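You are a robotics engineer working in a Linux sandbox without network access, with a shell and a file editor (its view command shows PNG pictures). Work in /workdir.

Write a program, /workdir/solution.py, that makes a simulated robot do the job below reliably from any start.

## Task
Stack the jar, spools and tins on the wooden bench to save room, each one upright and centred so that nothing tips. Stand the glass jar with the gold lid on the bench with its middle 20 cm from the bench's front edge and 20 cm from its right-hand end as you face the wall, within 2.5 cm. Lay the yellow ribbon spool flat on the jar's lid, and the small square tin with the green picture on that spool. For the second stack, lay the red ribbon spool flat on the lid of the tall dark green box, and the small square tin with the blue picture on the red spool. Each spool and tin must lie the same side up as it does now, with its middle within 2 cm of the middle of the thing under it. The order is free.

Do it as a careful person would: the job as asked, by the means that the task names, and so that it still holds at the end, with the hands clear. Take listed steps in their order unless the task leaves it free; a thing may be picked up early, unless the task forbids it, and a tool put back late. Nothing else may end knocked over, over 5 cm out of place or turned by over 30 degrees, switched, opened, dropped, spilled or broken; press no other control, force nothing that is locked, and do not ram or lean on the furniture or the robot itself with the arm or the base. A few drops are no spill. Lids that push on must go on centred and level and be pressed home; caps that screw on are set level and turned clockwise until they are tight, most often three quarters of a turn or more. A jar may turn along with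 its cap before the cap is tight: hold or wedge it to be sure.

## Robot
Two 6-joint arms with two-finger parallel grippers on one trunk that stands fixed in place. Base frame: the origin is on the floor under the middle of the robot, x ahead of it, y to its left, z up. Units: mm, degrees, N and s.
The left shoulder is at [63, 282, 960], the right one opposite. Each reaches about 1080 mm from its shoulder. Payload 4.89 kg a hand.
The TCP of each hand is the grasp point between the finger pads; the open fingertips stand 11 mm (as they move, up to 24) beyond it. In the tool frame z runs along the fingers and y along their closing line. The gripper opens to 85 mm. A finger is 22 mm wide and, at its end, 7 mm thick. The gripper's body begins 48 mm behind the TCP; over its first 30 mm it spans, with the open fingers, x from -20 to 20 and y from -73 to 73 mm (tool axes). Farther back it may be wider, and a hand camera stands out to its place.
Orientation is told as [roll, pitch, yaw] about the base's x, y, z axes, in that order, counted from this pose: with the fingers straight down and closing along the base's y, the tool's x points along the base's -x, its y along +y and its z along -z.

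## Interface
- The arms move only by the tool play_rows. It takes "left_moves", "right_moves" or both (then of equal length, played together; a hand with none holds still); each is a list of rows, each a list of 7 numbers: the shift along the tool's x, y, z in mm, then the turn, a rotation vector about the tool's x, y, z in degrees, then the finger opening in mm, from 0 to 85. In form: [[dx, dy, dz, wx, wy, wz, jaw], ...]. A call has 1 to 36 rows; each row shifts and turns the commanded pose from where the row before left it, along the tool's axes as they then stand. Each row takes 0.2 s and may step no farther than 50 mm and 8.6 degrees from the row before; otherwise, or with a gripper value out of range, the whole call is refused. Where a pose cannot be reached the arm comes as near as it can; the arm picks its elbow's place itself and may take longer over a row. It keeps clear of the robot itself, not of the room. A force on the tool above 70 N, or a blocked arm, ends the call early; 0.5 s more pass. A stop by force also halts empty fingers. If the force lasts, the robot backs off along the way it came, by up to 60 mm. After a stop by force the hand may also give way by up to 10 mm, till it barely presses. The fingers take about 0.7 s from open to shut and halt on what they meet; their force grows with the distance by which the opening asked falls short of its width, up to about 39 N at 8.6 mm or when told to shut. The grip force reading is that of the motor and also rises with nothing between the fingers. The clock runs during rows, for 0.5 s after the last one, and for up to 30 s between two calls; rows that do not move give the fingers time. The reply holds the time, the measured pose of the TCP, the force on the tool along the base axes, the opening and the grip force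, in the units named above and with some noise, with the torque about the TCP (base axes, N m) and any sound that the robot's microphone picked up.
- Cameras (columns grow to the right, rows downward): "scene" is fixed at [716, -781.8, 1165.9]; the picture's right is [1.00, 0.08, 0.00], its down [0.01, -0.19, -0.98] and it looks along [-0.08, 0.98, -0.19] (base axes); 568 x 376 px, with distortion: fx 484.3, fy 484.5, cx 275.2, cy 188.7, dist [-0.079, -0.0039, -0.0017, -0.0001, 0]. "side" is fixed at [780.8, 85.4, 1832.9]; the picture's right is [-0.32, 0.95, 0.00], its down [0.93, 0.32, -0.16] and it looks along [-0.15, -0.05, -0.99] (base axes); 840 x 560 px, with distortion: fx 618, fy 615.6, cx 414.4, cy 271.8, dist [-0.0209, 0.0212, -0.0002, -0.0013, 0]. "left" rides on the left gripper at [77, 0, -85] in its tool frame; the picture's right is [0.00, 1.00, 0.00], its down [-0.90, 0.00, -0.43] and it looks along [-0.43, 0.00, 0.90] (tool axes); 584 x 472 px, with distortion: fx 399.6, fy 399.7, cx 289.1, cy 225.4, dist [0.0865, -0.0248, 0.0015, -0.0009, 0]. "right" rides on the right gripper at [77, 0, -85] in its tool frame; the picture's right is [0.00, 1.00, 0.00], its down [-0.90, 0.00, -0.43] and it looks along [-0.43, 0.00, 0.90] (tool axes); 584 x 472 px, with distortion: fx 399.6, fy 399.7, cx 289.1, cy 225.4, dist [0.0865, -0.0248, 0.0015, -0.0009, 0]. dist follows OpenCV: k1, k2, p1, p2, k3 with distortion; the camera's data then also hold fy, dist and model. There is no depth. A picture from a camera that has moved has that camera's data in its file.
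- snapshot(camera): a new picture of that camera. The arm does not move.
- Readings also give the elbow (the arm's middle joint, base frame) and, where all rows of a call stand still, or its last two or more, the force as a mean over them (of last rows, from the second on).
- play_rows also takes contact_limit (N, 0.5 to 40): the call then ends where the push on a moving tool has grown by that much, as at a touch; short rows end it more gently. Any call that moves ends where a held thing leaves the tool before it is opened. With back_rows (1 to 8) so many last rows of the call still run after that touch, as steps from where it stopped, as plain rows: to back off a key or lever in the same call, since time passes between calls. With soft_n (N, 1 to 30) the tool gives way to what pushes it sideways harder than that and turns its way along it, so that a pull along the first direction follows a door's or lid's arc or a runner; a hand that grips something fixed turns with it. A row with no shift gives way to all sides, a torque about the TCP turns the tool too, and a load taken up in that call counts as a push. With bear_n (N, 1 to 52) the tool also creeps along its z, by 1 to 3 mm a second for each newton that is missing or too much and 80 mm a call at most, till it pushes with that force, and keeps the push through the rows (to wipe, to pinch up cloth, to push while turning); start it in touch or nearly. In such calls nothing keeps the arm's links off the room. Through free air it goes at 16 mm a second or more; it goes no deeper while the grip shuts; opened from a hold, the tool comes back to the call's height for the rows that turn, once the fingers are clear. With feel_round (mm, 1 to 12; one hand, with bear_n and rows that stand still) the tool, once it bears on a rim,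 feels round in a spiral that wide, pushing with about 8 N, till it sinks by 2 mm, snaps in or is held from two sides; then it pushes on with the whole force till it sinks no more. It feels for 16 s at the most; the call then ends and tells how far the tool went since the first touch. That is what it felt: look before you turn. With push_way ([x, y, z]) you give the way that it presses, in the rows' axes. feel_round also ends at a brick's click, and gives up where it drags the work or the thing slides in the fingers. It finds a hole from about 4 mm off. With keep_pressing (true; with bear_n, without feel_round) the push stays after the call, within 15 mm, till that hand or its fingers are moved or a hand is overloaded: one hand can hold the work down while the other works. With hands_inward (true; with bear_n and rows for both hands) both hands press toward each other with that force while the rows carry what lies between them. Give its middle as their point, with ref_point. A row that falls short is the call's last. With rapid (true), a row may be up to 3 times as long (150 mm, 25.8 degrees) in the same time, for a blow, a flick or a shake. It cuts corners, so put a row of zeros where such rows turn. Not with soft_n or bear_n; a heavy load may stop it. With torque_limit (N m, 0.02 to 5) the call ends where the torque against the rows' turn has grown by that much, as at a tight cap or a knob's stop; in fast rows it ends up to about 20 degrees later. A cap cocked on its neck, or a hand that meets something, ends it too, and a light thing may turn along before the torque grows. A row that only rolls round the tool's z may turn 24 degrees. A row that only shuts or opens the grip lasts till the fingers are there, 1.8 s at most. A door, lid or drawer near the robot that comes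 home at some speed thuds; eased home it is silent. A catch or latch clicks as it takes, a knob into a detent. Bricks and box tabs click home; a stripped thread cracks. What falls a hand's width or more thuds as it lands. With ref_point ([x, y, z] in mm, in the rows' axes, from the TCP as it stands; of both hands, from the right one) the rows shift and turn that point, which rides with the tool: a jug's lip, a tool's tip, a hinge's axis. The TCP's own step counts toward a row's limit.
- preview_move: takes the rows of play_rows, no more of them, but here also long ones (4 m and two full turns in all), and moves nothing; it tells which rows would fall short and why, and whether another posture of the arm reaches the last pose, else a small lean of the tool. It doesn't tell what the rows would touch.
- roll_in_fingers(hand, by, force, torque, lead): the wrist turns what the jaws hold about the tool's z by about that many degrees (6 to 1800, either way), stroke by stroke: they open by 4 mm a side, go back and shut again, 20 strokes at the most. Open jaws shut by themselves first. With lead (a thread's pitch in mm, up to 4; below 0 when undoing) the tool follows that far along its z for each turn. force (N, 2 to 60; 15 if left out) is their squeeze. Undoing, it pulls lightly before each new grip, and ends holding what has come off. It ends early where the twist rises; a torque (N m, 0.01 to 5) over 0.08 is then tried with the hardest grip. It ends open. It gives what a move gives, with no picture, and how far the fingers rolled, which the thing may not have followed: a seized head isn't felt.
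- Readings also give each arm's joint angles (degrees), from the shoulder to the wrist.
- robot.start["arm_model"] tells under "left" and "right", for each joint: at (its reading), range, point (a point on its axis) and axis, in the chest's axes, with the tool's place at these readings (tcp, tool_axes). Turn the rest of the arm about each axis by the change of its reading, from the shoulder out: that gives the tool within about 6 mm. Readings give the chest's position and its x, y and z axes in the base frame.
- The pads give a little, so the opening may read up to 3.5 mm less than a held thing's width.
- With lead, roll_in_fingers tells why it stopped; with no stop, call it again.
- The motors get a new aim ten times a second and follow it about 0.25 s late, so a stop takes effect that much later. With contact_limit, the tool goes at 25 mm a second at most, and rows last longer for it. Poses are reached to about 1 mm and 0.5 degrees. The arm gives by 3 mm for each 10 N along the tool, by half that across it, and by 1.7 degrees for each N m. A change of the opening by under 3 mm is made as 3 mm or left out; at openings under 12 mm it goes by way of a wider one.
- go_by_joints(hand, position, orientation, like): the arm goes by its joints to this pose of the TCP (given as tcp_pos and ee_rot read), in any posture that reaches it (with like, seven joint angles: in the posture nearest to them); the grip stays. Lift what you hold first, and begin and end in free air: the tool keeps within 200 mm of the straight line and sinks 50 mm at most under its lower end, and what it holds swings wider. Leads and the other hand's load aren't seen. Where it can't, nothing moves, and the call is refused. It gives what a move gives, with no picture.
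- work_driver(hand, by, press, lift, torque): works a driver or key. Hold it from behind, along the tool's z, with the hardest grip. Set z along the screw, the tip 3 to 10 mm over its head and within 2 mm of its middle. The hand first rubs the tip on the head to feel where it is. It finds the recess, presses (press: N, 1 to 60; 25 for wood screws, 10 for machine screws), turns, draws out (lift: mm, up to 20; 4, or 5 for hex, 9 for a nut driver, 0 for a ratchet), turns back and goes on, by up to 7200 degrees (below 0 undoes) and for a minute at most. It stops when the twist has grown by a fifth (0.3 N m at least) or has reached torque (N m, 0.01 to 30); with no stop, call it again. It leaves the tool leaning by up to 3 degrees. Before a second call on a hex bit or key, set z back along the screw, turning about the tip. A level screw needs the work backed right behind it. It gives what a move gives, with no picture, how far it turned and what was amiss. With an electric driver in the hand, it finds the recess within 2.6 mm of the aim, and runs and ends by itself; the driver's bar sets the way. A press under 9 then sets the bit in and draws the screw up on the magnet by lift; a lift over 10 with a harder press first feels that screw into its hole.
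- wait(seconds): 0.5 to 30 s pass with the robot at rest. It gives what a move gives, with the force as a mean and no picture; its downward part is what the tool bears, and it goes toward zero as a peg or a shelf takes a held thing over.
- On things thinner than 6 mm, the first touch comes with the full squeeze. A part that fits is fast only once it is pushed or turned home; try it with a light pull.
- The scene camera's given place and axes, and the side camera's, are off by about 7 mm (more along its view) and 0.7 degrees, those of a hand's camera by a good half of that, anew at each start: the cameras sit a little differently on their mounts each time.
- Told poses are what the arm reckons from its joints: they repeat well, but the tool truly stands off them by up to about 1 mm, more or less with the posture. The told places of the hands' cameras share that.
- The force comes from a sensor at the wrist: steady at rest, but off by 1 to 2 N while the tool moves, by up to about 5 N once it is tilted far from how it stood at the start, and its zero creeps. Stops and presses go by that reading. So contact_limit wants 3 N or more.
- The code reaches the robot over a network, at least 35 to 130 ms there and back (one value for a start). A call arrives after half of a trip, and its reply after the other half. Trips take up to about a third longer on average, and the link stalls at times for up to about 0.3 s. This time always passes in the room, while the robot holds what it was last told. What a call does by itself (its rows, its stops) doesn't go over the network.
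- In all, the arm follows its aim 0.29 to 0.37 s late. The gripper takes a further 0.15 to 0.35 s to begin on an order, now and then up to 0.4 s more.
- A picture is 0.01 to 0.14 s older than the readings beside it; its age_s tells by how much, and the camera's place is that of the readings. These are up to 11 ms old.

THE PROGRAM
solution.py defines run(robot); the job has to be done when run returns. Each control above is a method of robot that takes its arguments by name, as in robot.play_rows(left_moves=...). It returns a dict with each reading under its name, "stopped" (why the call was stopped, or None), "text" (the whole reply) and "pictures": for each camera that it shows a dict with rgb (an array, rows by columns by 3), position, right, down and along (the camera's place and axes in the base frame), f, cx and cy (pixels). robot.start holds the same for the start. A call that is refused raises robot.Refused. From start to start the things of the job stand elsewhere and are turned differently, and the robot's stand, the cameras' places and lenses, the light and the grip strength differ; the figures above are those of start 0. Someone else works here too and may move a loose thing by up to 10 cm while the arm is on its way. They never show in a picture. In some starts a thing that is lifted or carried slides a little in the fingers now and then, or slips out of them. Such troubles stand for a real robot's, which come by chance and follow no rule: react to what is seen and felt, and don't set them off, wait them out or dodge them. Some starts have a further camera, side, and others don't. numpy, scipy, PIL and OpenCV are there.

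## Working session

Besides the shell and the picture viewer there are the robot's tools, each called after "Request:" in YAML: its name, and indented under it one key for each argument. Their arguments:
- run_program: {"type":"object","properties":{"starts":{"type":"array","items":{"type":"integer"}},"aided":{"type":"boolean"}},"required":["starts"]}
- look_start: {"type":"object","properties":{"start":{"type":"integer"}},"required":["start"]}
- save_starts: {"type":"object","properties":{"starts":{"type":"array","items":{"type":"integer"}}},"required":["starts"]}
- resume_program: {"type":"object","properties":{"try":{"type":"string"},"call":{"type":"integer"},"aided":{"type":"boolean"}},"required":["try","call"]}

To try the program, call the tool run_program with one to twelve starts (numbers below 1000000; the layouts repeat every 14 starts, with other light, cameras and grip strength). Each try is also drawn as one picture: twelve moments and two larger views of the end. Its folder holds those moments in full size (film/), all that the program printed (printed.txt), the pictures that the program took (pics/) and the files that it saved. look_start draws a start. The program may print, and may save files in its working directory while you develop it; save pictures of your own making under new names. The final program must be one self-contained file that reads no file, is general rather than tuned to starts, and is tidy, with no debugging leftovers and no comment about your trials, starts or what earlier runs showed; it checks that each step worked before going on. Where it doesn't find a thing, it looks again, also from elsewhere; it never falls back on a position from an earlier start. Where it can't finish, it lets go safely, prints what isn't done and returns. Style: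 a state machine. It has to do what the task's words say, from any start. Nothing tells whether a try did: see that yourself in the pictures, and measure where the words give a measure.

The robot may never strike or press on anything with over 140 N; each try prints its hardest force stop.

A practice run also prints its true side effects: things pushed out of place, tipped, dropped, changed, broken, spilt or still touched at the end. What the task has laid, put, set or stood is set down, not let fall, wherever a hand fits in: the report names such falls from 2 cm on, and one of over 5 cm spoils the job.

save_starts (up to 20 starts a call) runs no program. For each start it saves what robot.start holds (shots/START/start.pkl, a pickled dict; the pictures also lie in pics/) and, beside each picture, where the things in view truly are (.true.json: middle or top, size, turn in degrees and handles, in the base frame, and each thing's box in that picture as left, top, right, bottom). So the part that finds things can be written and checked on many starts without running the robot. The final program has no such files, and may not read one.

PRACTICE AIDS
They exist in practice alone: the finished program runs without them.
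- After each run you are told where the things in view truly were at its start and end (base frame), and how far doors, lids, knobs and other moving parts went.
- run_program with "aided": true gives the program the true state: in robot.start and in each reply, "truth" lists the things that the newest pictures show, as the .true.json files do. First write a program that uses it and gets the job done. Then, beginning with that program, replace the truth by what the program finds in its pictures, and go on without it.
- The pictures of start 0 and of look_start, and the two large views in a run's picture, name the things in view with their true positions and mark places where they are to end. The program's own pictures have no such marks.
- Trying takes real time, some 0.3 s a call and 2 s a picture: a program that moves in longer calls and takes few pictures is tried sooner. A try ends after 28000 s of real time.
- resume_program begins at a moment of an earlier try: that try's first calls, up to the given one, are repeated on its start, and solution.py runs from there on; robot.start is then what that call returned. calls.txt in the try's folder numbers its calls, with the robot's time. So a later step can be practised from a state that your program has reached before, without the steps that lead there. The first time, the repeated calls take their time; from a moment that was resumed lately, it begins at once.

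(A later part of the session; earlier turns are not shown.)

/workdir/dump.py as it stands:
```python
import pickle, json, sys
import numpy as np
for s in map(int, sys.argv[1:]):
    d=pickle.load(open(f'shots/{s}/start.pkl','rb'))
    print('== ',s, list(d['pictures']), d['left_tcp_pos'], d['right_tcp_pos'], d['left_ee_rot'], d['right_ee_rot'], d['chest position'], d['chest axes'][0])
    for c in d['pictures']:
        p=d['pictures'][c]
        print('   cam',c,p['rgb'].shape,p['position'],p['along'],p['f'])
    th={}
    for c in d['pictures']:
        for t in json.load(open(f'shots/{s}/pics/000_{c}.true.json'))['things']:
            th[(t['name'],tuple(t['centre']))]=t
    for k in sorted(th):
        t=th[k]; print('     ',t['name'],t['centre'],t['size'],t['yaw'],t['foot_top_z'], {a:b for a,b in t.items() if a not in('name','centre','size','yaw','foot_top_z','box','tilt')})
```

```bash
cd /workdir; sed -i "s/th\[(t\['name'\],tuple(t\['centre'\]))\]=t/t.setdefault('centre',t.get('top',[0,0,0])); t.setdefault('foot_top_z',None); t.setdefault('yaw',None); t.setdefault('size',None); th[(t['name'],tuple(t['centre']))]=t/" dump.py; python3 dump.py $(seq 1 15)
```

```text
==  1 ['scene', 'right', 'left', 'side'] [542.0, 255.6, 1143.5] [529.3, -185.3, 1109.2] [0.0, 0.0, 0.0] [0.0, 0.0, -0.1] [-0.0, 0.1, 960.1] [1.0, -0.0004, 0.0]
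   cam scene (376, 568, 3) [ 252.7  813.  1226.3] [ 0.5854 -0.7695 -0.2553] 484.3
   cam right (472, 584, 3) [ 452.2 -184.4 1193.3] [ 0.4299  0.001  -0.9029] 399.6
   cam left (472, 584, 3) [ 465.5  255.4 1228.5] [ 0.4296  0.0015 -0.903 ] 399.6
   cam side (560, 840, 3) [ 544.8 -106.8 1871.1] [ 0.2234  0.1835 -0.9573] 526.4
      blue pill box lid [773.0, 308.0, 863.0] None None None {'handles': [[797.0, 296.0, 862.0]], 'moves': 'turns', 'axis': [-0.44, -0.9, 0.0], 'pivot': [751.0, 319.0, 860.0], 'now': -0.0, 'shut_open': [0.0, 115.0]}
      candle box lid [870.0, 170.0, 949.0] [78.0, 68.0, 20.0] 180.0 [939.0, 959.0] {}
      lid [750.0, 100.0, 934.0] [54.0, 54.0, 15.0] 180.0 [926.0, 941.0] {}
      pill box [773.0, 308.0, 855.0] [50.0, 46.0, 10.0] -26.0 [850.0, 860.0] {}
      pill box [843.0, 32.0, 855.0] [52.0, 50.0, 11.0] 141.0 [850.0, 861.0] {}
      ribbon spool [720.0, 400.0, 864.0] [72.0, 72.0, 28.0] 180.0 [850.0, 878.0] {}
      ribbon spool [763.0, -93.0, 864.0] [72.0, 72.0, 28.0] -90.0 [850.0, 878.0] {}
      ribbon spool [876.0, 401.0, 864.0] [72.0, 72.0, 28.0] 11.0 [850.0, 878.0] {}
      spare tack [737.0, 87.0, 861.0] [9.0, 9.0, 15.0] -177.0 [854.0, 869.0] {}
      spare tack [743.0, 97.0, 861.0] [9.0, 9.0, 15.0] 9.0 [854.0, 869.0] {}
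      spare tack [747.0, 106.0, 861.0] [9.0, 9.0, 15.0] -22.0 [854.0, 869.0] {}
      spare tack [753.0, 93.0, 861.0] [9.0, 9.0, 15.0] 40.0 [854.0, 869.0] {}
      spare tack [757.0, 103.0, 861.0] [9.0, 9.0, 15.0] 71.0 [854.0, 869.0] {}
      spare tack [763.0, 113.0, 861.0] [9.0, 9.0, 15.0] -53.0 [854.0, 869.0] {}
      tack jar [750.0, 100.0, 894.0] [64.0, 64.0, 88.0] 180.0 [850.0, 938.0] {}
      wrapping bench [1015.0, 370.0, 850.0] [780.0, 1580.0] 180.0 None {'top': [1015.0, 370.0, 850.0]}
==  2 ['scene', 'right', 'left', 'side'] [500.8, 252.6, 1210.0] [526.7, -192.6, 1177.9] [0.0, -0.1, -0.1] [0.0, -0.1, 0.0] [-0.0, -0.1, 960.0] [1.0, -0.0004, 0.0]
   cam scene (376, 568, 3) [ 674.1  983.  1271.2] [-0.0415 -0.9187 -0.3927] 425.2
   cam right (472, 584, 3) [ 449.8 -192.9 1262.3] [ 4.306e-01 -2.000e-04 -9.026e-01] 399.6
   cam left (472, 584, 3) [ 424.   252.7 1294.8] [ 0.4313 -0.0012 -0.9022] 399.6
   cam side (560, 840, 3) [ 995.2   72.6 1857.1] [-0.3809  0.0583 -0.9228] 672.0
      candle box lid [870.0, 170.0, 949.0] [78.0, 68.0, 20.0] 180.0 [939.0, 959.0] {}
      lid [750.0, 100.0, 934.0] [54.0, 54.0, 15.0] 180.0 [926.0, 941.0] {}
      pill box [840.0, 84.0, 855.0] [52.0, 50.0, 11.0] -117.0 [850.0, 861.0] {}
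      pill box [859.0, 289.0, 855.0] [50.0, 46.0, 10.0] 69.0 [850.0, 860.0] {}
      ribbon spool [715.0, 495.0, 864.0] [72.0, 72.0, 28.0] 72.0 [850.0, 878.0] {}
      ribbon spool [720.0, 400.0, 864.0] [72.0, 72.0, 28.0] 180.0 [850.0, 878.0] {}
      ribbon spool [735.0, -123.0, 864.0] [72.0, 72.0, 28.0] 3.0 [850.0, 878.0] {}
      tack jar [750.0, 100.0, 894.0] [64.0, 64.0, 88.0] 180.0 [850.0, 938.0] {}
      wrapping bench [1015.0, 370.0, 850.0] [780.0, 1580.0] 180.0 None {'top': [1015.0, 370.0, 850.0]}
==  3 ['scene', 'right', 'left', 'side'] [606.4, 291.8, 1147.2] [545.1, -130.1, 1140.4] [0.0, 0.0, 0.0] [0.0, 0.0, 0.0] [0.1, -0.0, 959.9] [1.0, 0.0, 0.0]
   cam scene (376, 568, 3) [ 408.6  859.3 1235.9] [ 0.4152 -0.8534 -0.3151] 484.3
   cam right (472, 584, 3) [ 468.  -129.9 1224.7] [ 4.312e-01  8.000e-04 -9.023e-01] 399.6
   cam left (472, 584, 3) [ 529.8  291.5 1232.2] [ 4.304e-01  3.000e-04 -9.026e-01] 399.6
   cam side (560, 840, 3) [ 803.3   27.  1903.2] [-0.121   0.0306 -0.9922] 701.7
      blue pill box lid [806.0, 203.0, 863.0] None None None {'handles': [[799.0, 229.0, 862.0]], 'moves': 'turns', 'axis': [0.96, 0.27, 0.0], 'pivot': [813.0, 179.0, 860.0], 'now': -0.0, 'shut_open': [0.0, 115.0]}
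      candle box [870.0, 120.0, 902.0] [70.0, 60.0, 105.0] -180.0 [850.0, 955.0] {}
      candle box lid [870.0, 120.0, 949.0] [78.0, 68.0, 20.0] -180.0 [939.0, 959.0] {}
      green pill box lid [851.0, 14.0, 865.0] None None None {'handles': [[873.0, 32.0, 863.0]], 'moves': 'turns', 'axis': [0.63, -0.78, 0.0], 'pivot': [831.0, -2.0, 861.0], 'now': -0.0, 'shut_open': [0.0, 115.0]}
      lid [750.0, 50.0, 934.0] [54.0, 54.0, 15.0] 180.0 [926.0, 941.0] {}
      pill box [806.0, 203.0, 855.0] [50.0, 46.0, 10.0] 106.0 [850.0, 860.0] {}
      pill box [851.0, 14.0, 855.0] [52.0, 50.0, 11.0] 39.0 [850.0, 861.0] {}
      ribbon spool [720.0, 350.0, 864.0] [72.0, 72.0, 28.0] -180.0 [850.0, 878.0] {}
      ribbon spool [750.0, -92.0, 864.0] [72.0, 72.0, 28.0] -111.0 [850.0, 878.0] {}
      ribbon spool [854.0, 368.0, 864.0] [72.0, 72.0, 28.0] -31.0 [850.0, 878.0] {}
      tack jar [750.0, 50.0, 894.0] [64.0, 64.0, 88.0] -180.0 [850.0, 938.0] {}
      wrapping bench [1015.0, 320.0, 850.0] [780.0, 1580.0] -180.0 None {'top': [1015.0, 320.0, 850.0]}
==  4 ['scene', 'right', 'left', 'side'] [541.1, 146.1, 1169.8] [550.6, -335.8, 1174.9] [0.0, 0.0, 0.0] [0.0, 0.1, 0.0] [-0.0, 0.2, 959.8] [1.0, -0.0004, 0.0]
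   cam scene (376, 568, 3) [ 538.4  994.  1427.1] [ 0.1771 -0.9093 -0.3765] 484.3
   cam right (472, 584, 3) [ 473.5 -336.  1259.6] [ 4.308e-01  3.000e-04 -9.024e-01] 399.6
   cam left (472, 584, 3) [ 464.6  146.2 1254.8] [ 0.4317  0.     -0.902 ] 399.6
   cam side (560, 840, 3) [ 813.2   40.8 1820.2] [-0.1527 -0.1537 -0.9762] 534.0
      candle box lid [870.0, 70.0, 949.0] [78.0, 68.0, 20.0] 180.0 [939.0, 959.0] {}
      lid [774.0, 3.0, 934.0] [54.0, 54.0, 15.0] 92.0 [926.0, 941.0] {}
      pill box [843.0, -97.0, 855.0] [52.0, 50.0, 11.0] -15.0 [850.0, 861.0] {}
      pill box [873.0, 149.0, 855.0] [50.0, 46.0, 10.0] 134.0 [850.0, 860.0] {}
      ribbon spool [720.0, 300.0, 864.0] [72.0, 72.0, 28.0] 180.0 [850.0, 878.0] {}
      ribbon spool [736.0, -226.0, 864.0] [72.0, 72.0, 28.0] 112.0 [850.0, 878.0] {}
      ribbon spool [772.0, 123.0, 864.0] [72.0, 72.0, 28.0] 2.0 [850.0, 878.0] {}
      spare tack [756.0, 2.0, 861.0] [9.0, 9.0, 15.0] 126.0 [854.0, 869.0] {}
      spare tack [760.0, 15.0, 861.0] [9.0, 9.0, 15.0] 95.0 [854.0, 869.0] {}
      spare tack [761.0, -11.0, 861.0] [9.0, 9.0, 15.0] 157.0 [854.0, 869.0] {}
      spare tack [767.0, 0.0, 861.0] [9.0, 9.0, 15.0] -48.0 [854.0, 869.0] {}
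      spare tack [771.0, 9.0, 861.0] [9.0, 9.0, 15.0] -79.0 [854.0, 869.0] {}
      spare tack [773.0, 21.0, 861.0] [9.0, 9.0, 15.0] 64.0 [854.0, 869.0] {}
      spare tack [781.0, 6.0, 861.0] [9.0, 9.0, 15.0] -110.0 [854.0, 869.0] {}
      tack jar [774.0, 3.0, 894.0] [64.0, 64.0, 88.0] 92.0 [850.0, 938.0] {}
      wrapping bench [1015.0, 270.0, 850.0] [780.0, 1580.0] 180.0 None {'top': [1015.0, 270.0, 850.0]}
==  5 ['scene', 'right', 'left', 'side'] [521.0, 208.1, 1213.6] [526.3, -193.3, 1141.1] [0.1, 0.0, 0.0] [-0.2, 0.1, 0.1] [0.2, 0.0, 960.1] [1.0, -0.0004, 0.0]
   cam scene (376, 568, 3) [ 178.9  671.4 1327.8] [ 0.6213 -0.6922 -0.3671] 484.3
   cam right (472, 584, 3) [ 449.6 -192.9 1225.4] [ 0.4274 -0.0017 -0.9041] 399.6
   cam left (472, 584, 3) [ 444.3  207.7 1298.8] [ 0.429   0.0025 -0.9033] 399.6
   cam side (560, 840, 3) [ 970.8    7.6 1840.3] [-0.361   0.0217 -0.9323] 742.9
      candle box lid [870.0, 120.0, 949.0] [78.0, 68.0, 20.0] 180.0 [939.0, 959.0] {}
      green pill box lid [825.0, -174.0, 865.0] None None None {'handles': [[798.0, -183.0, 863.0]], 'moves': 'turns', 'axis': [-0.29, 0.96, 0.0], 'pivot': [850.0, -167.0, 861.0], 'now': -0.0, 'shut_open': [0.0, 115.0]}
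      lid [774.0, 50.0, 934.0] [54.0, 54.0, 15.0] 33.0 [926.0, 941.0] {}
      pill box [825.0, -174.0, 855.0] [52.0, 50.0, 11.0] -163.0 [850.0, 861.0] {}
      pill box [851.0, 316.0, 855.0] [50.0, 46.0, 10.0] 174.0 [850.0, 860.0] {}
      ribbon spool [672.0, 170.0, 864.0] [72.0, 72.0, 28.0] 36.0 [850.0, 878.0] {}
      ribbon spool [674.0, -59.0, 864.0] [72.0, 72.0, 28.0] -132.0 [850.0, 878.0] {}
      ribbon spool [720.0, 350.0, 864.0] [72.0, 72.0, 28.0] 180.0 [850.0, 878.0] {}
      spare tack [756.0, 53.0, 861.0] [9.0, 9.0, 15.0] 98.0 [854.0, 869.0] {}
      spare tack [759.0, 40.0, 861.0] [9.0, 9.0, 15.0] 129.0 [854.0, 869.0] {}
      spare tack [768.0, 54.0, 861.0] [9.0, 9.0, 15.0] -107.0 [854.0, 869.0] {}
      spare tack [770.0, 44.0, 861.0] [9.0, 9.0, 15.0] -76.0 [854.0, 869.0] {}
      spare tack [784.0, 34.0, 861.0] [9.0, 9.0, 15.0] -57.0 [854.0, 869.0] {}
      tack jar [774.0, 50.0, 894.0] [64.0, 64.0, 88.0] 33.0 [850.0, 938.0] {}
      wrapping bench [1015.0, 320.0, 850.0] [780.0, 1580.0] 180.0 None {'top': [1015.0, 320.0, 850.0]}
==  6 ['scene', 'right', 'left', 'side'] [515.3, 221.5, 1136.6] [456.3, -130.9, 1209.5] [0.0, 0.0, 0.0] [0.0, -0.1, 0.0] [0.1, -0.0, 960.1] [1.0, 0.0, 0.0]
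   cam scene (376, 568, 3) [ 422.1 -705.  1235. ] [ 0.3782  0.8889 -0.2586] 484.3
   cam right (472, 584, 3) [ 379.7 -131.3 1293.9] [ 4.319e-01  3.000e-04 -9.019e-01] 399.6
   cam left (472, 584, 3) [ 438.4  221.8 1221.4] [ 4.307e-01  1.000e-04 -9.025e-01] 399.6
   cam side (560, 840, 3) [ 867.4   -3.6 1839.1] [-0.213   0.0635 -0.975 ] 664.8
      blue pill box lid [839.0, 311.0, 863.0] None None None {'handles': [[865.0, 303.0, 862.0]], 'moves': 'turns', 'axis': [-0.31, -0.95, 0.0], 'pivot': [815.0, 319.0, 860.0], 'now': -0.0, 'shut_open': [0.0, 115.0]}
      candle box lid [920.0, 170.0, 949.0] [78.0, 68.0, 20.0] -180.0 [939.0, 959.0] {}
      lid [800.0, 100.0, 934.0] [54.0, 54.0, 15.0] 180.0 [926.0, 941.0] {}
      pill box [839.0, 311.0, 855.0] [50.0, 46.0, 10.0] -18.0 [850.0, 860.0] {}
      pill box [893.0, -101.0, 855.0] [52.0, 50.0, 11.0] -90.0 [850.0, 861.0] {}
      ribbon spool [708.0, 59.0, 864.0] [72.0, 72.0, 28.0] -70.0 [850.0, 878.0] {}
      ribbon spool [712.0, 194.0, 864.0] [72.0, 72.0, 28.0] 79.0 [850.0, 878.0] {}
      ribbon spool [770.0, 400.0, 864.0] [72.0, 72.0, 28.0] -180.0 [850.0, 878.0] {}
      spare tack [813.0, 87.0, 861.0] [9.0, 9.0, 15.0] -115.0 [854.0, 869.0] {}
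      tack jar [800.0, 100.0, 894.0] [64.0, 64.0, 88.0] -180.0 [850.0, 938.0] {}
      wrapping bench [1065.0, 370.0, 850.0] [780.0, 1580.0] -180.0 None {'top': [1065.0, 370.0, 850.0]}
==  7 ['scene', 'right', 'left', 'side'] [573.2, 295.3, 1157.0] [596.0, -275.0, 1126.9] [-0.1, 0.0, 0.0] [0.0, 0.0, 0.0] [-0.1, -0.0, 960.0] [1.0, -0.0004, 0.0]
   cam scene (376, 568, 3) [1156.3  639.5 1204.2] [-0.6069 -0.7313 -0.3112] 442.5
   cam right (472, 584, 3) [ 518.8 -274.8 1211.5] [ 4.298e-01  4.000e-04 -9.029e-01] 399.6
   cam left (472, 584, 3) [ 496.7  294.9 1241.8] [ 4.304e-01 -6.000e-04 -9.027e-01] 399.6
   cam side (560, 840, 3) [ 847.3  187.  1803.5] [-0.1857 -0.2234 -0.9569] 566.1
      blue pill box lid [806.0, 272.0, 863.0] None None None {'handles': [[807.0, 246.0, 862.0]], 'moves': 'turns', 'axis': [-1.0, -0.03, 0.0], 'pivot': [805.0, 298.0, 860.0], 'now': -0.0, 'shut_open': [0.0, 115.0]}
      candle box [870.0, 120.0, 902.0] [70.0, 60.0, 105.0] 180.0 [850.0, 955.0] {}
      candle box lid [870.0, 120.0, 949.0] [78.0, 68.0, 20.0] 180.0 [939.0, 959.0] {}
      green pill box lid [850.0, -122.0, 865.0] None None None {'handles': [[825.0, -135.0, 863.0]], 'moves': 'turns', 'axis': [-0.46, 0.89, 0.0], 'pivot': [873.0, -110.0, 861.0], 'now': -0.0, 'shut_open': [0.0, 115.0]}
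      lid [750.0, 50.0, 934.0] [54.0, 54.0, 15.0] 180.0 [926.0, 941.0] {}
      pill box [806.0, 273.0, 855.0] [50.0, 46.0, 10.0] -88.0 [850.0, 860.0] {}
      pill box [850.0, -122.0, 855.0] [52.0, 50.0, 11.0] -153.0 [850.0, 861.0] {}
      ribbon spool [684.0, -131.0, 864.0] [72.0, 72.0, 28.0] 43.0 [850.0, 878.0] {}
      ribbon spool [702.0, 173.0, 864.0] [72.0, 72.0, 28.0] -172.0 [850.0, 878.0] {}
      ribbon spool [720.0, 350.0, 864.0] [72.0, 72.0, 28.0] 180.0 [850.0, 878.0] {}
      spare tack [737.0, 37.0, 861.0] [9.0, 9.0, 15.0] -177.0 [854.0, 869.0] {}
      spare tack [750.0, 31.0, 861.0] [9.0, 9.0, 15.0] -146.0 [854.0, 869.0] {}
      spare tack [753.0, 43.0, 861.0] [9.0, 9.0, 15.0] 40.0 [854.0, 869.0] {}
      spare tack [763.0, 37.0, 861.0] [9.0, 9.0, 15.0] -115.0 [854.0, 869.0] {}
      spare tack [769.0, 50.0, 861.0] [9.0, 9.0, 15.0] -84.0 [854.0, 869.0] {}
      tack jar [750.0, 50.0, 894.0] [64.0, 64.0, 88.0] 180.0 [850.0, 938.0] {}
==  8 ['scene', 'right', 'left', 'side'] [534.7, 168.3, 1124.6] [638.6, -243.2, 1110.5] [0.0, 0.0, -0.1] [0.1, 0.0, 0.0] [0.0, -0.0, 960.0] [1.0, -0.0004, 0.0]
   cam scene (376, 568, 3) [ 231.8  508.  1277.5] [ 0.6247 -0.6923 -0.3611] 484.3
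   cam right (472, 584, 3) [ 561.6 -243.4 1194.9] [ 4.292e-01  8.000e-04 -9.032e-01] 399.6
   cam left (472, 584, 3) [ 457.9  168.8 1209.7] [ 4.291e-01 -9.000e-04 -9.033e-01] 399.6
   cam side (560, 840, 3) [ 685.2   82.3 1776.8] [-0.0414 -0.1659 -0.9853] 605.5
      blue pill box lid [772.0, 178.0, 863.0] None None None {'handles': [[781.0, 203.0, 862.0]], 'moves': 'turns', 'axis': [0.95, -0.31, 0.0], 'pivot': [764.0, 154.0, 860.0], 'now': -0.0, 'shut_open': [0.0, 115.0]}
      candle box [870.0, 120.0, 902.0] [70.0, 60.0, 105.0] 180.0 [850.0, 955.0] {}
      candle box lid [870.0, 120.0, 949.0] [78.0, 68.0, 20.0] 180.0 [939.0, 959.0] {}
      green pill box lid [841.0, -162.0, 865.0] None None None {'handles': [[866.0, -174.0, 863.0]], 'moves': 'turns', 'axis': [-0.42, -0.91, 0.0], 'pivot': [817.0, -151.0, 861.0], 'now': -0.0, 'shut_open': [0.0, 115.0]}
      lid [734.0, 68.0, 934.0] [54.0, 54.0, 15.0] -84.0 [926.0, 941.0] {}
      mirror compact [970.0, -160.0, 853.0] [62.0, 62.0, 6.0] -90.0 [850.0, 856.0] {}
      pill box [772.0, 178.0, 855.0] [50.0, 46.0, 10.0] 72.0 [850.0, 860.0] {}
      pill box [841.0, -162.0, 855.0] [52.0, 50.0, 11.0] -25.0 [850.0, 861.0] {}
      pink mirror compact lid [970.0, -160.0, 860.0] None None None {'handles': [[937.0, -160.0, 860.0]], 'moves': 'turns', 'axis': [0.0, 1.0, 0.0], 'pivot': [1001.0, -160.0, 857.0], 'now': -0.0, 'shut_open': [0.0, 115.0]}
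      ribbon spool [656.0, -120.0, 864.0] [72.0, 72.0, 28.0] -166.0 [850.0, 878.0] {}
      ribbon spool [720.0, 350.0, 864.0] [72.0, 72.0, 28.0] 180.0 [850.0, 878.0] {}
      ribbon spool [844.0, 3.0, 864.0] [72.0, 72.0, 28.0] -145.0 [850.0, 878.0] {}
      tack jar [734.0, 68.0, 894.0] [64.0, 64.0, 88.0] -84.0 [850.0, 938.0] {}
      wrapping bench [1015.0, 320.0, 850.0] [780.0, 1580.0] 180.0 None {'top': [1015.0, 320.0, 850.0]}
==  9 ['scene', 'right', 'left', 'side'] [516.8, 217.3, 1184.5] [507.9, -237.2, 1207.6] [0.0, 0.0, 0.0] [0.0, 0.0, 0.0] [-0.0, 0.0, 960.1] [1.0, -0.0004, 0.0]
   cam scene (376, 568, 3) [ 149.  -638.2 1314.3] [ 0.6468  0.68   -0.3453] 484.3
   cam right (472, 584, 3) [ 430.5 -237.3 1292.1] [ 0.4314  0.     -0.9022] 399.6
   cam left (472, 584, 3) [ 440.3  216.9 1269.7] [ 4.309e-01 -2.000e-04 -9.025e-01] 399.6
   cam side (560, 840, 3) [ 547.5  108.1 1892.2] [ 0.1929 -0.1222 -0.9736] 629.1
      candle box lid [870.0, 70.0, 949.0] [78.0, 68.0, 20.0] 180.0 [939.0, 959.0] {}
      lid [750.0, 0.0, 934.0] [54.0, 54.0, 15.0] 180.0 [926.0, 941.0] {}
      pill box [841.0, 318.0, 855.0] [50.0, 46.0, 10.0] 154.0 [850.0, 860.0] {}
      pill box [851.0, -49.0, 855.0] [52.0, 50.0, 11.0] 12.0 [850.0, 861.0] {}
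      ribbon spool [661.0, -97.0, 864.0] [72.0, 72.0, 28.0] 21.0 [850.0, 878.0] {}
      ribbon spool [683.0, 93.0, 864.0] [72.0, 72.0, 28.0] -19.0 [850.0, 878.0] {}
      ribbon spool [720.0, 300.0, 864.0] [72.0, 72.0, 28.0] 180.0 [850.0, 878.0] {}
      tack jar [750.0, 0.0, 894.0] [64.0, 64.0, 88.0] 180.0 [850.0, 938.0] {}
      wrapping bench [1015.0, 270.0, 850.0] [780.0, 1580.0] 180.0 None {'top': [1015.0, 270.0, 850.0]}
==  10 ['scene', 'right', 'left', 'side'] [555.1, 277.7, 1132.3] [587.1, -156.8, 1114.0] [-0.1, 0.1, 0.0] [0.1, 0.1, 0.0] [0.2, -0.0, 960.1] [1.0, -0.0004, 0.0]
   cam scene (376, 568, 3) [ 160.6 -635.  1200.6] [ 0.6533  0.7253 -0.2171] 484.3
   cam right (472, 584, 3) [ 509.9 -156.7 1198.4] [ 4.285e-01 -5.000e-04 -9.036e-01] 399.6
   cam left (472, 584, 3) [ 478.8  277.8 1217.5] [ 0.4278 -0.0026 -0.9039] 399.6
   cam side (560, 840, 3) [ 859.7    5.6 1889.3] [-0.1976  0.0463 -0.9792] 700.5
      blue pill box lid [909.0, 325.0, 863.0] None None None {'handles': [[882.0, 327.0, 862.0]], 'moves': 'turns', 'axis': [0.1, 1.0, 0.0], 'pivot': [934.0, 322.0, 860.0], 'now': -0.0, 'shut_open': [0.0, 115.0]}
      candle box lid [920.0, 120.0, 949.0] [78.0, 68.0, 20.0] 180.0 [939.0, 959.0] {}
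      green pill box lid [883.0, 24.0, 865.0] None None None {'handles': [[857.0, 14.0, 863.0]], 'moves': 'turns', 'axis': [-0.36, 0.93, 0.0], 'pivot': [907.0, 33.0, 861.0], 'now': -0.0, 'shut_open': [0.0, 115.0]}
      lid [800.0, 50.0, 934.0] [54.0, 54.0, 15.0] 180.0 [926.0, 941.0] {}
      pill box [883.0, 24.0, 855.0] [52.0, 50.0, 11.0] -159.0 [850.0, 861.0] {}
      pill box [909.0, 325.0, 855.0] [50.0, 46.0, 10.0] 174.0 [850.0, 860.0] {}
      ribbon spool [705.0, 180.0, 864.0] [72.0, 72.0, 28.0] -64.0 [850.0, 878.0] {}
      ribbon spool [770.0, 350.0, 864.0] [72.0, 72.0, 28.0] 180.0 [850.0, 878.0] {}
      ribbon spool [791.0, -113.0, 864.0] [72.0, 72.0, 28.0] 99.0 [850.0, 878.0] {}
      tack jar [800.0, 50.0, 894.0] [64.0, 64.0, 88.0] 180.0 [850.0, 938.0] {}
      wrapping bench [1065.0, 320.0, 850.0] [780.0, 1580.0] 180.0 None {'top': [1065.0, 320.0, 850.0]}
==  11 ['scene', 'right', 'left', 'side'] [534.3, 169.8, 1143.6] [536.9, -278.8, 1213.2] [0.0, 0.0, 0.0] [0.0, 0.0, 0.0] [0.1, -0.2, 960.1] [1.0, -0.0004, 0.0]
   cam scene (376, 568, 3) [ 296.8 -684.6 1353.9] [ 0.4735  0.7735 -0.4213] 484.3
   cam right (472, 584, 3) [ 460.3 -278.4 1297.4] [ 4.305e-01 -6.000e-04 -9.025e-01] 399.6
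   cam left (472, 584, 3) [ 457.3  169.6 1228.4] [ 4.304e-01 -8.000e-04 -9.026e-01] 399.6
   cam side (560, 840, 3) [ 807.2 -186.7 1807.6] [-0.1815  0.1749 -0.9677] 496.4
      blue pill box lid [840.0, 139.0, 863.0] None None None {'handles': [[838.0, 166.0, 862.0]], 'moves': 'turns', 'axis': [1.0, 0.07, 0.0], 'pivot': [842.0, 114.0, 860.0], 'now': -0.0, 'shut_open': [0.0, 115.0]}
      candle box [870.0, 70.0, 902.0] [70.0, 60.0, 105.0] 180.0 [850.0, 955.0] {}
      candle box lid [870.0, 70.0, 949.0] [78.0, 68.0, 20.0] 180.0 [939.0, 959.0] {}
      lid [824.0, -20.0, 934.0] [54.0, 54.0, 15.0] 164.0 [926.0, 941.0] {}
      pill box [840.0, 139.0, 855.0] [50.0, 46.0, 10.0] 94.0 [850.0, 860.0] {}
      pill box [874.0, -213.0, 855.0] [52.0, 50.0, 11.0] 166.0 [850.0, 861.0] {}
      ribbon spool [662.0, 183.0, 864.0] [72.0, 72.0, 28.0] -126.0 [850.0, 878.0] {}
      ribbon spool [720.0, 300.0, 864.0] [72.0, 72.0, 28.0] 180.0 [850.0, 878.0] {}
      ribbon spool [723.0, -205.0, 864.0] [72.0, 72.0, 28.0] 170.0 [850.0, 878.0] {}
      tack jar [824.0, -20.0, 894.0] [64.0, 64.0, 88.0] 164.0 [850.0, 938.0] {}
      wrapping bench [1015.0, 270.0, 850.0] [780.0, 1580.0] 180.0 None {'top': [1015.0, 270.0, 850.0]}
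==  12 ['scene', 'right', 'left', 'side'] [490.0, 272.7, 1155.3] [449.7, -151.3, 1198.1] [0.0, 0.0, 0.0] [-0.1, -0.1, 0.0] [0.0, -0.0, 960.0] [1.0, 0.0, 0.0]
   cam scene (376, 568, 3) [ 226.6 -590.2 1303.9] [ 0.5708  0.738  -0.36  ] 484.3
   cam right (472, 584, 3) [ 372.6 -150.9 1282.4] [ 4.318e-01 -3.000e-04 -9.020e-01] 399.6
   cam left (472, 584, 3) [ 413.3  272.5 1240.3] [ 4.301e-01  1.000e-04 -9.028e-01] 399.6
   cam side (560, 840, 3) [ 975.1  -89.6 1806.6] [-0.3513  0.1904 -0.9167] 642.5
      candle box lid [870.0, 170.0, 949.0] [78.0, 68.0, 20.0] -180.0 [939.0, 959.0] {}
      lid [750.0, 100.0, 934.0] [54.0, 54.0, 15.0] 180.0 [926.0, 941.0] {}
      pill box [806.0, -143.0, 855.0] [52.0, 50.0, 11.0] -82.0 [850.0, 861.0] {}
      pill box [827.0, 369.0, 855.0] [50.0, 46.0, 10.0] 97.0 [850.0, 860.0] {}
      ribbon spool [683.0, -118.0, 864.0] [72.0, 72.0, 28.0] 8.0 [850.0, 878.0] {}
      ribbon spool [720.0, 400.0, 864.0] [72.0, 72.0, 28.0] -180.0 [850.0, 878.0] {}
      ribbon spool [726.0, 214.0, 864.0] [72.0, 72.0, 28.0] 74.0 [850.0, 878.0] {}
      spare tack [750.0, 82.0, 861.0] [9.0, 9.0, 15.0] -146.0 [854.0, 869.0] {}
      spare tack [763.0, 87.0, 861.0] [9.0, 9.0, 15.0] -115.0 [854.0, 869.0] {}
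      tack jar [750.0, 100.0, 894.0] [64.0, 64.0, 88.0] -180.0 [850.0, 938.0] {}
      wrapping bench [1015.0, 370.0, 850.0] [780.0, 1580.0] -180.0 None {'top': [1015.0, 370.0, 850.0]}
==  13 ['scene', 'right', 'left', 'side'] [538.4, 293.1, 1186.2] [619.8, -277.7, 1135.2] [0.0, 0.0, -0.1] [0.0, 0.0, -0.1] [-0.0, 0.0, 959.9] [1.0, -0.0004, 0.0]
   cam scene (376, 568, 3) [1038.9  819.6 1156.4] [-0.4504 -0.8564 -0.2523] 448.5
   cam right (472, 584, 3) [ 542.8 -277.7 1219.4] [ 0.4298  0.     -0.903 ] 399.6
   cam left (472, 584, 3) [ 461.8  293.1 1271. ] [ 4.308e-01 -1.000e-04 -9.025e-01] 399.6
   cam side (560, 840, 3) [ 657.6  150.6 1892.1] [ 0.0872 -0.1962 -0.9767] 540.6
      blue pill box lid [814.0, 362.0, 863.0] None None None {'handles': [[790.0, 349.0, 862.0]], 'moves': 'turns', 'axis': [-0.46, 0.89, 0.0], 'pivot': [836.0, 373.0, 860.0], 'now': -0.0, 'shut_open': [0.0, 115.0]}
      candle box lid [870.0, 70.0, 949.0] [78.0, 68.0, 20.0] 180.0 [939.0, 959.0] {}
      green pill box lid [856.0, -174.0, 865.0] None None None {'handles': [[828.0, -180.0, 863.0]], 'moves': 'turns', 'axis': [-0.19, 0.98, 0.0], 'pivot': [881.0, -169.0, 861.0], 'now': -0.0, 'shut_open': [0.0, 115.0]}
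      lid [766.0, 14.0, 934.0] [54.0, 54.0, 15.0] 1.0 [926.0, 941.0] {}
      pill box [814.0, 362.0, 855.0] [50.0, 46.0, 10.0] -152.0 [850.0, 860.0] {}
      pill box [856.0, -174.0, 855.0] [52.0, 50.0, 11.0] -169.0 [850.0, 861.0] {}
      ribbon spool [647.0, -56.0, 864.0] [72.0, 72.0, 28.0] 5.0 [850.0, 878.0] {}
      ribbon spool [720.0, 300.0, 864.0] [72.0, 72.0, 28.0] 180.0 [850.0, 878.0] {}
      ribbon spool [730.0, 109.0, 864.0] [72.0, 72.0, 28.0] 110.0 [850.0, 878.0] {}
      spare tack [759.0, 11.0, 861.0] [9.0, 9.0, 15.0] -108.0 [854.0, 869.0] {}
      spare tack [763.0, 20.0, 861.0] [9.0, 9.0, 15.0] -139.0 [854.0, 869.0] {}
      spare tack [769.0, 7.0, 861.0] [9.0, 9.0, 15.0] 159.0 [854.0, 869.0] {}
      spare tack [773.0, 17.0, 861.0] [9.0, 9.0, 15.0] -170.0 [854.0, 869.0] {}
      spare tack [779.0, 1.0, 861.0] [9.0, 9.0, 15.0] -58.0 [854.0, 869.0] {}
      tack jar [766.0, 14.0, 894.0] [64.0, 64.0, 88.0] 1.0 [850.0, 938.0] {}
      wrapping bench [1015.0, 270.0, 850.0] [780.0, 1580.0] 180.0 None {'top': [1015.0, 270.0, 850.0]}
==  14 ['scene', 'right', 'left', 'side'] [478.1, 292.9, 1191.2] [543.6, -137.1, 1119.7] [0.0, 0.0, 0.0] [-0.2, 0.1, -0.1] [-0.0, -0.1, 959.9] [1.0, 0.0, 0.0]
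   cam scene (376, 568, 3) [ 432.2 -735.2 1212.2] [ 0.3036  0.9251 -0.2281] 484.3
   cam right (472, 584, 3) [ 466.7 -137.2 1203.9] [ 0.4295 -0.0033 -0.9031] 399.6
   cam left (472, 584, 3) [ 401.5  293.1 1275.9] [ 4.305e-01 -5.000e-04 -9.026e-01] 399.6
   cam side (560, 840, 3) [ 885.8  242.3 1773.2] [-0.2753 -0.2203 -0.9358] 602.7
      blue pill box lid [766.0, 210.0, 863.0] None None None {'handles': [[739.0, 214.0, 862.0]], 'moves': 'turns', 'axis': [0.16, 0.99, 0.0], 'pivot': [791.0, 206.0, 860.0], 'now': -0.0, 'shut_open': [0.0, 115.0]}
      candle box lid [870.0, 170.0, 949.0] [78.0, 68.0, 20.0] -180.0 [939.0, 959.0] {}
      green pill box lid [798.0, -55.0, 865.0] None None None {'handles': [[826.0, -54.0, 863.0]], 'moves': 'turns', 'axis': [0.02, -1.0, 0.0], 'pivot': [772.0, -55.0, 861.0], 'now': -0.0, 'shut_open': [0.0, 115.0]}
      lid [743.0, 86.0, 934.0] [54.0, 54.0, 15.0] 61.0 [926.0, 941.0] {}
      pill box [766.0, 210.0, 855.0] [50.0, 46.0, 10.0] 171.0 [850.0, 860.0] {}
      pill box [798.0, -55.0, 855.0] [52.0, 50.0, 11.0] 1.0 [850.0, 861.0] {}
      ribbon spool [662.0, 183.0, 864.0] [72.0, 72.0, 28.0] -6.0 [850.0, 878.0] {}
      ribbon spool [720.0, 400.0, 864.0] [72.0, 72.0, 28.0] -180.0 [850.0, 878.0] {}
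      ribbon spool [852.0, 32.0, 864.0] [72.0, 72.0, 28.0] -177.0 [850.0, 878.0] {}
      spare tack [725.0, 81.0, 861.0] [9.0, 9.0, 15.0] 126.0 [854.0, 869.0] {}
      spare tack [727.0, 95.0, 861.0] [9.0, 9.0, 15.0] 95.0 [854.0, 869.0] {}
      spare tack [738.0, 104.0, 861.0] [9.0, 9.0, 15.0] 64.0 [854.0, 869.0] {}
      spare tack [752.0, 102.0, 861.0] [9.0, 9.0, 15.0] 33.0 [854.0, 869.0] {}
      tack jar [743.0, 86.0, 894.0] [64.0, 64.0, 88.0] 61.0 [850.0, 938.0] {}
==  15 ['scene', 'right', 'left', 'side'] [526.6, 298.5, 1120.4] [520.7, -207.0, 1119.5] [0.0, 0.0, -0.1] [0.1, -0.1, -0.1] [0.1, -0.1, 959.9] [1.0, -0.0004, 0.0]
   cam scene (376, 568, 3) [ 574.  -766.1 1193.4] [ 0.1864  0.958  -0.2179] 484.3
   cam right (472, 584, 3) [ 443.5 -207.4 1203.8] [ 4.303e-01  9.000e-04 -9.027e-01] 399.6
   cam left (472, 584, 3) [ 449.9  298.8 1205.5] [ 4.283e-01 -9.000e-04 -9.037e-01] 399.6
   cam side (560, 840, 3) [ 804.2   46.7 1903. ] [-0.1169  0.0523 -0.9918] 688.4
      blue pill box lid [773.0, 308.0, 863.0] None None None {'handles': [[797.0, 296.0, 862.0]], 'moves': 'turns', 'axis': [-0.44, -0.9, 0.0], 'pivot': [751.0, 319.0, 860.0], 'now': -0.0, 'shut_open': [0.0, 115.0]}
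      candle box lid [870.0, 170.0, 949.0] [78.0, 68.0, 20.0] 180.0 [939.0, 959.0] {}
      lid [750.0, 100.0, 934.0] [54.0, 54.0, 15.0] 180.0 [926.0, 941.0] {}
      pill box [773.0, 308.0, 855.0] [50.0, 46.0, 10.0] -26.0 [850.0, 860.0] {}
      pill box [843.0, 32.0, 855.0] [52.0, 50.0, 11.0] 141.0 [850.0, 861.0] {}
      ribbon spool [720.0, 400.0, 864.0] [72.0, 72.0, 28.0] 180.0 [850.0, 878.0] {}
      ribbon spool [763.0, -93.0, 864.0] [72.0, 72.0, 28.0] -90.0 [850.0, 878.0] {}
      ribbon spool [876.0, 401.0, 864.0] [72.0, 72.0, 28.0] 11.0 [850.0, 878.0] {}
      spare tack [737.0, 87.0, 861.0] [9.0, 9.0, 15.0] -177.0 [854.0, 869.0] {}
      spare tack [743.0, 97.0, 861.0] [9.0, 9.0, 15.0] 9.0 [854.0, 869.0] {}
      spare tack [747.0, 106.0, 861.0] [9.0, 9.0, 15.0] -22.0 [854.0, 869.0] {}
      spare tack [753.0, 93.0, 861.0] [9.0, 9.0, 15.0] 40.0 [854.0, 869.0] {}
      spare tack [757.0, 103.0, 861.0] [9.0, 9.0, 15.0] 71.0 [854.0, 869.0] {}
      spare tack [763.0, 113.0, 861.0] [9.0, 9.0, 15.0] -53.0 [854.0, 869.0] {}
      tack jar [750.0, 100.0, 894.0] [64.0, 64.0, 88.0] 180.0 [850.0, 938.0] {}
      wrapping bench [1015.0, 370.0, 850.0] [780.0, 1580.0] 180.0 None {'top': [1015.0, 370.0, 850.0]}
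```

```bash
cd /workdir; mkdir -p view; cat > mont.py <<'E'
import pickle, sys, cv2, numpy as np
def mont(cam, starts, cols, scale, out):
    ims=[]
    for s in starts:
        d=pickle.load(open(f'shots/{s}/start.pkl','rb'))
        if cam not in d['pictures']: continue
        im=cv2.cvtColor(np.ascontiguousarray(d['pictures'][cam]['rgb']),cv2.COLOR_RGB2BGR)
        im=cv2.resize(im,None,fx=scale,fy=scale,interpolation=cv2.INTER_AREA)
        cv2.putText(im,str(s),(5,25),0,0.8,(0,255,255),2)
        ims.append(im)
    h=max(i.shape[0] for i in ims); w=max(i.shape[1] for i in ims)
    rows=(len(ims)+cols-1)//cols
    M=np.zeros((rows*h,cols*w,3),np.uint8)
    for k,i in enumerate(ims):
        M[k//cols*h:k//cols*h+i.shape[0],k%cols*w:k%cols*w+i.shape[1]]=i
    cv2.imwrite(out,M)
if __name__=='__main__':
    mont('side',range(1,7),2,1,'view/side_a.png')
    mont('side',range(7,13),2,1,'view/side_b.png')
    mont('scene',range(0,12),3,1,'view/scene_a.png')
    mont('left',range(0,9),3,1,'view/left_a.png')
    mont('right',range(0,9),3,1,'view/right_a.png')
E
python3 mont.py
```

```text
(no output)
```

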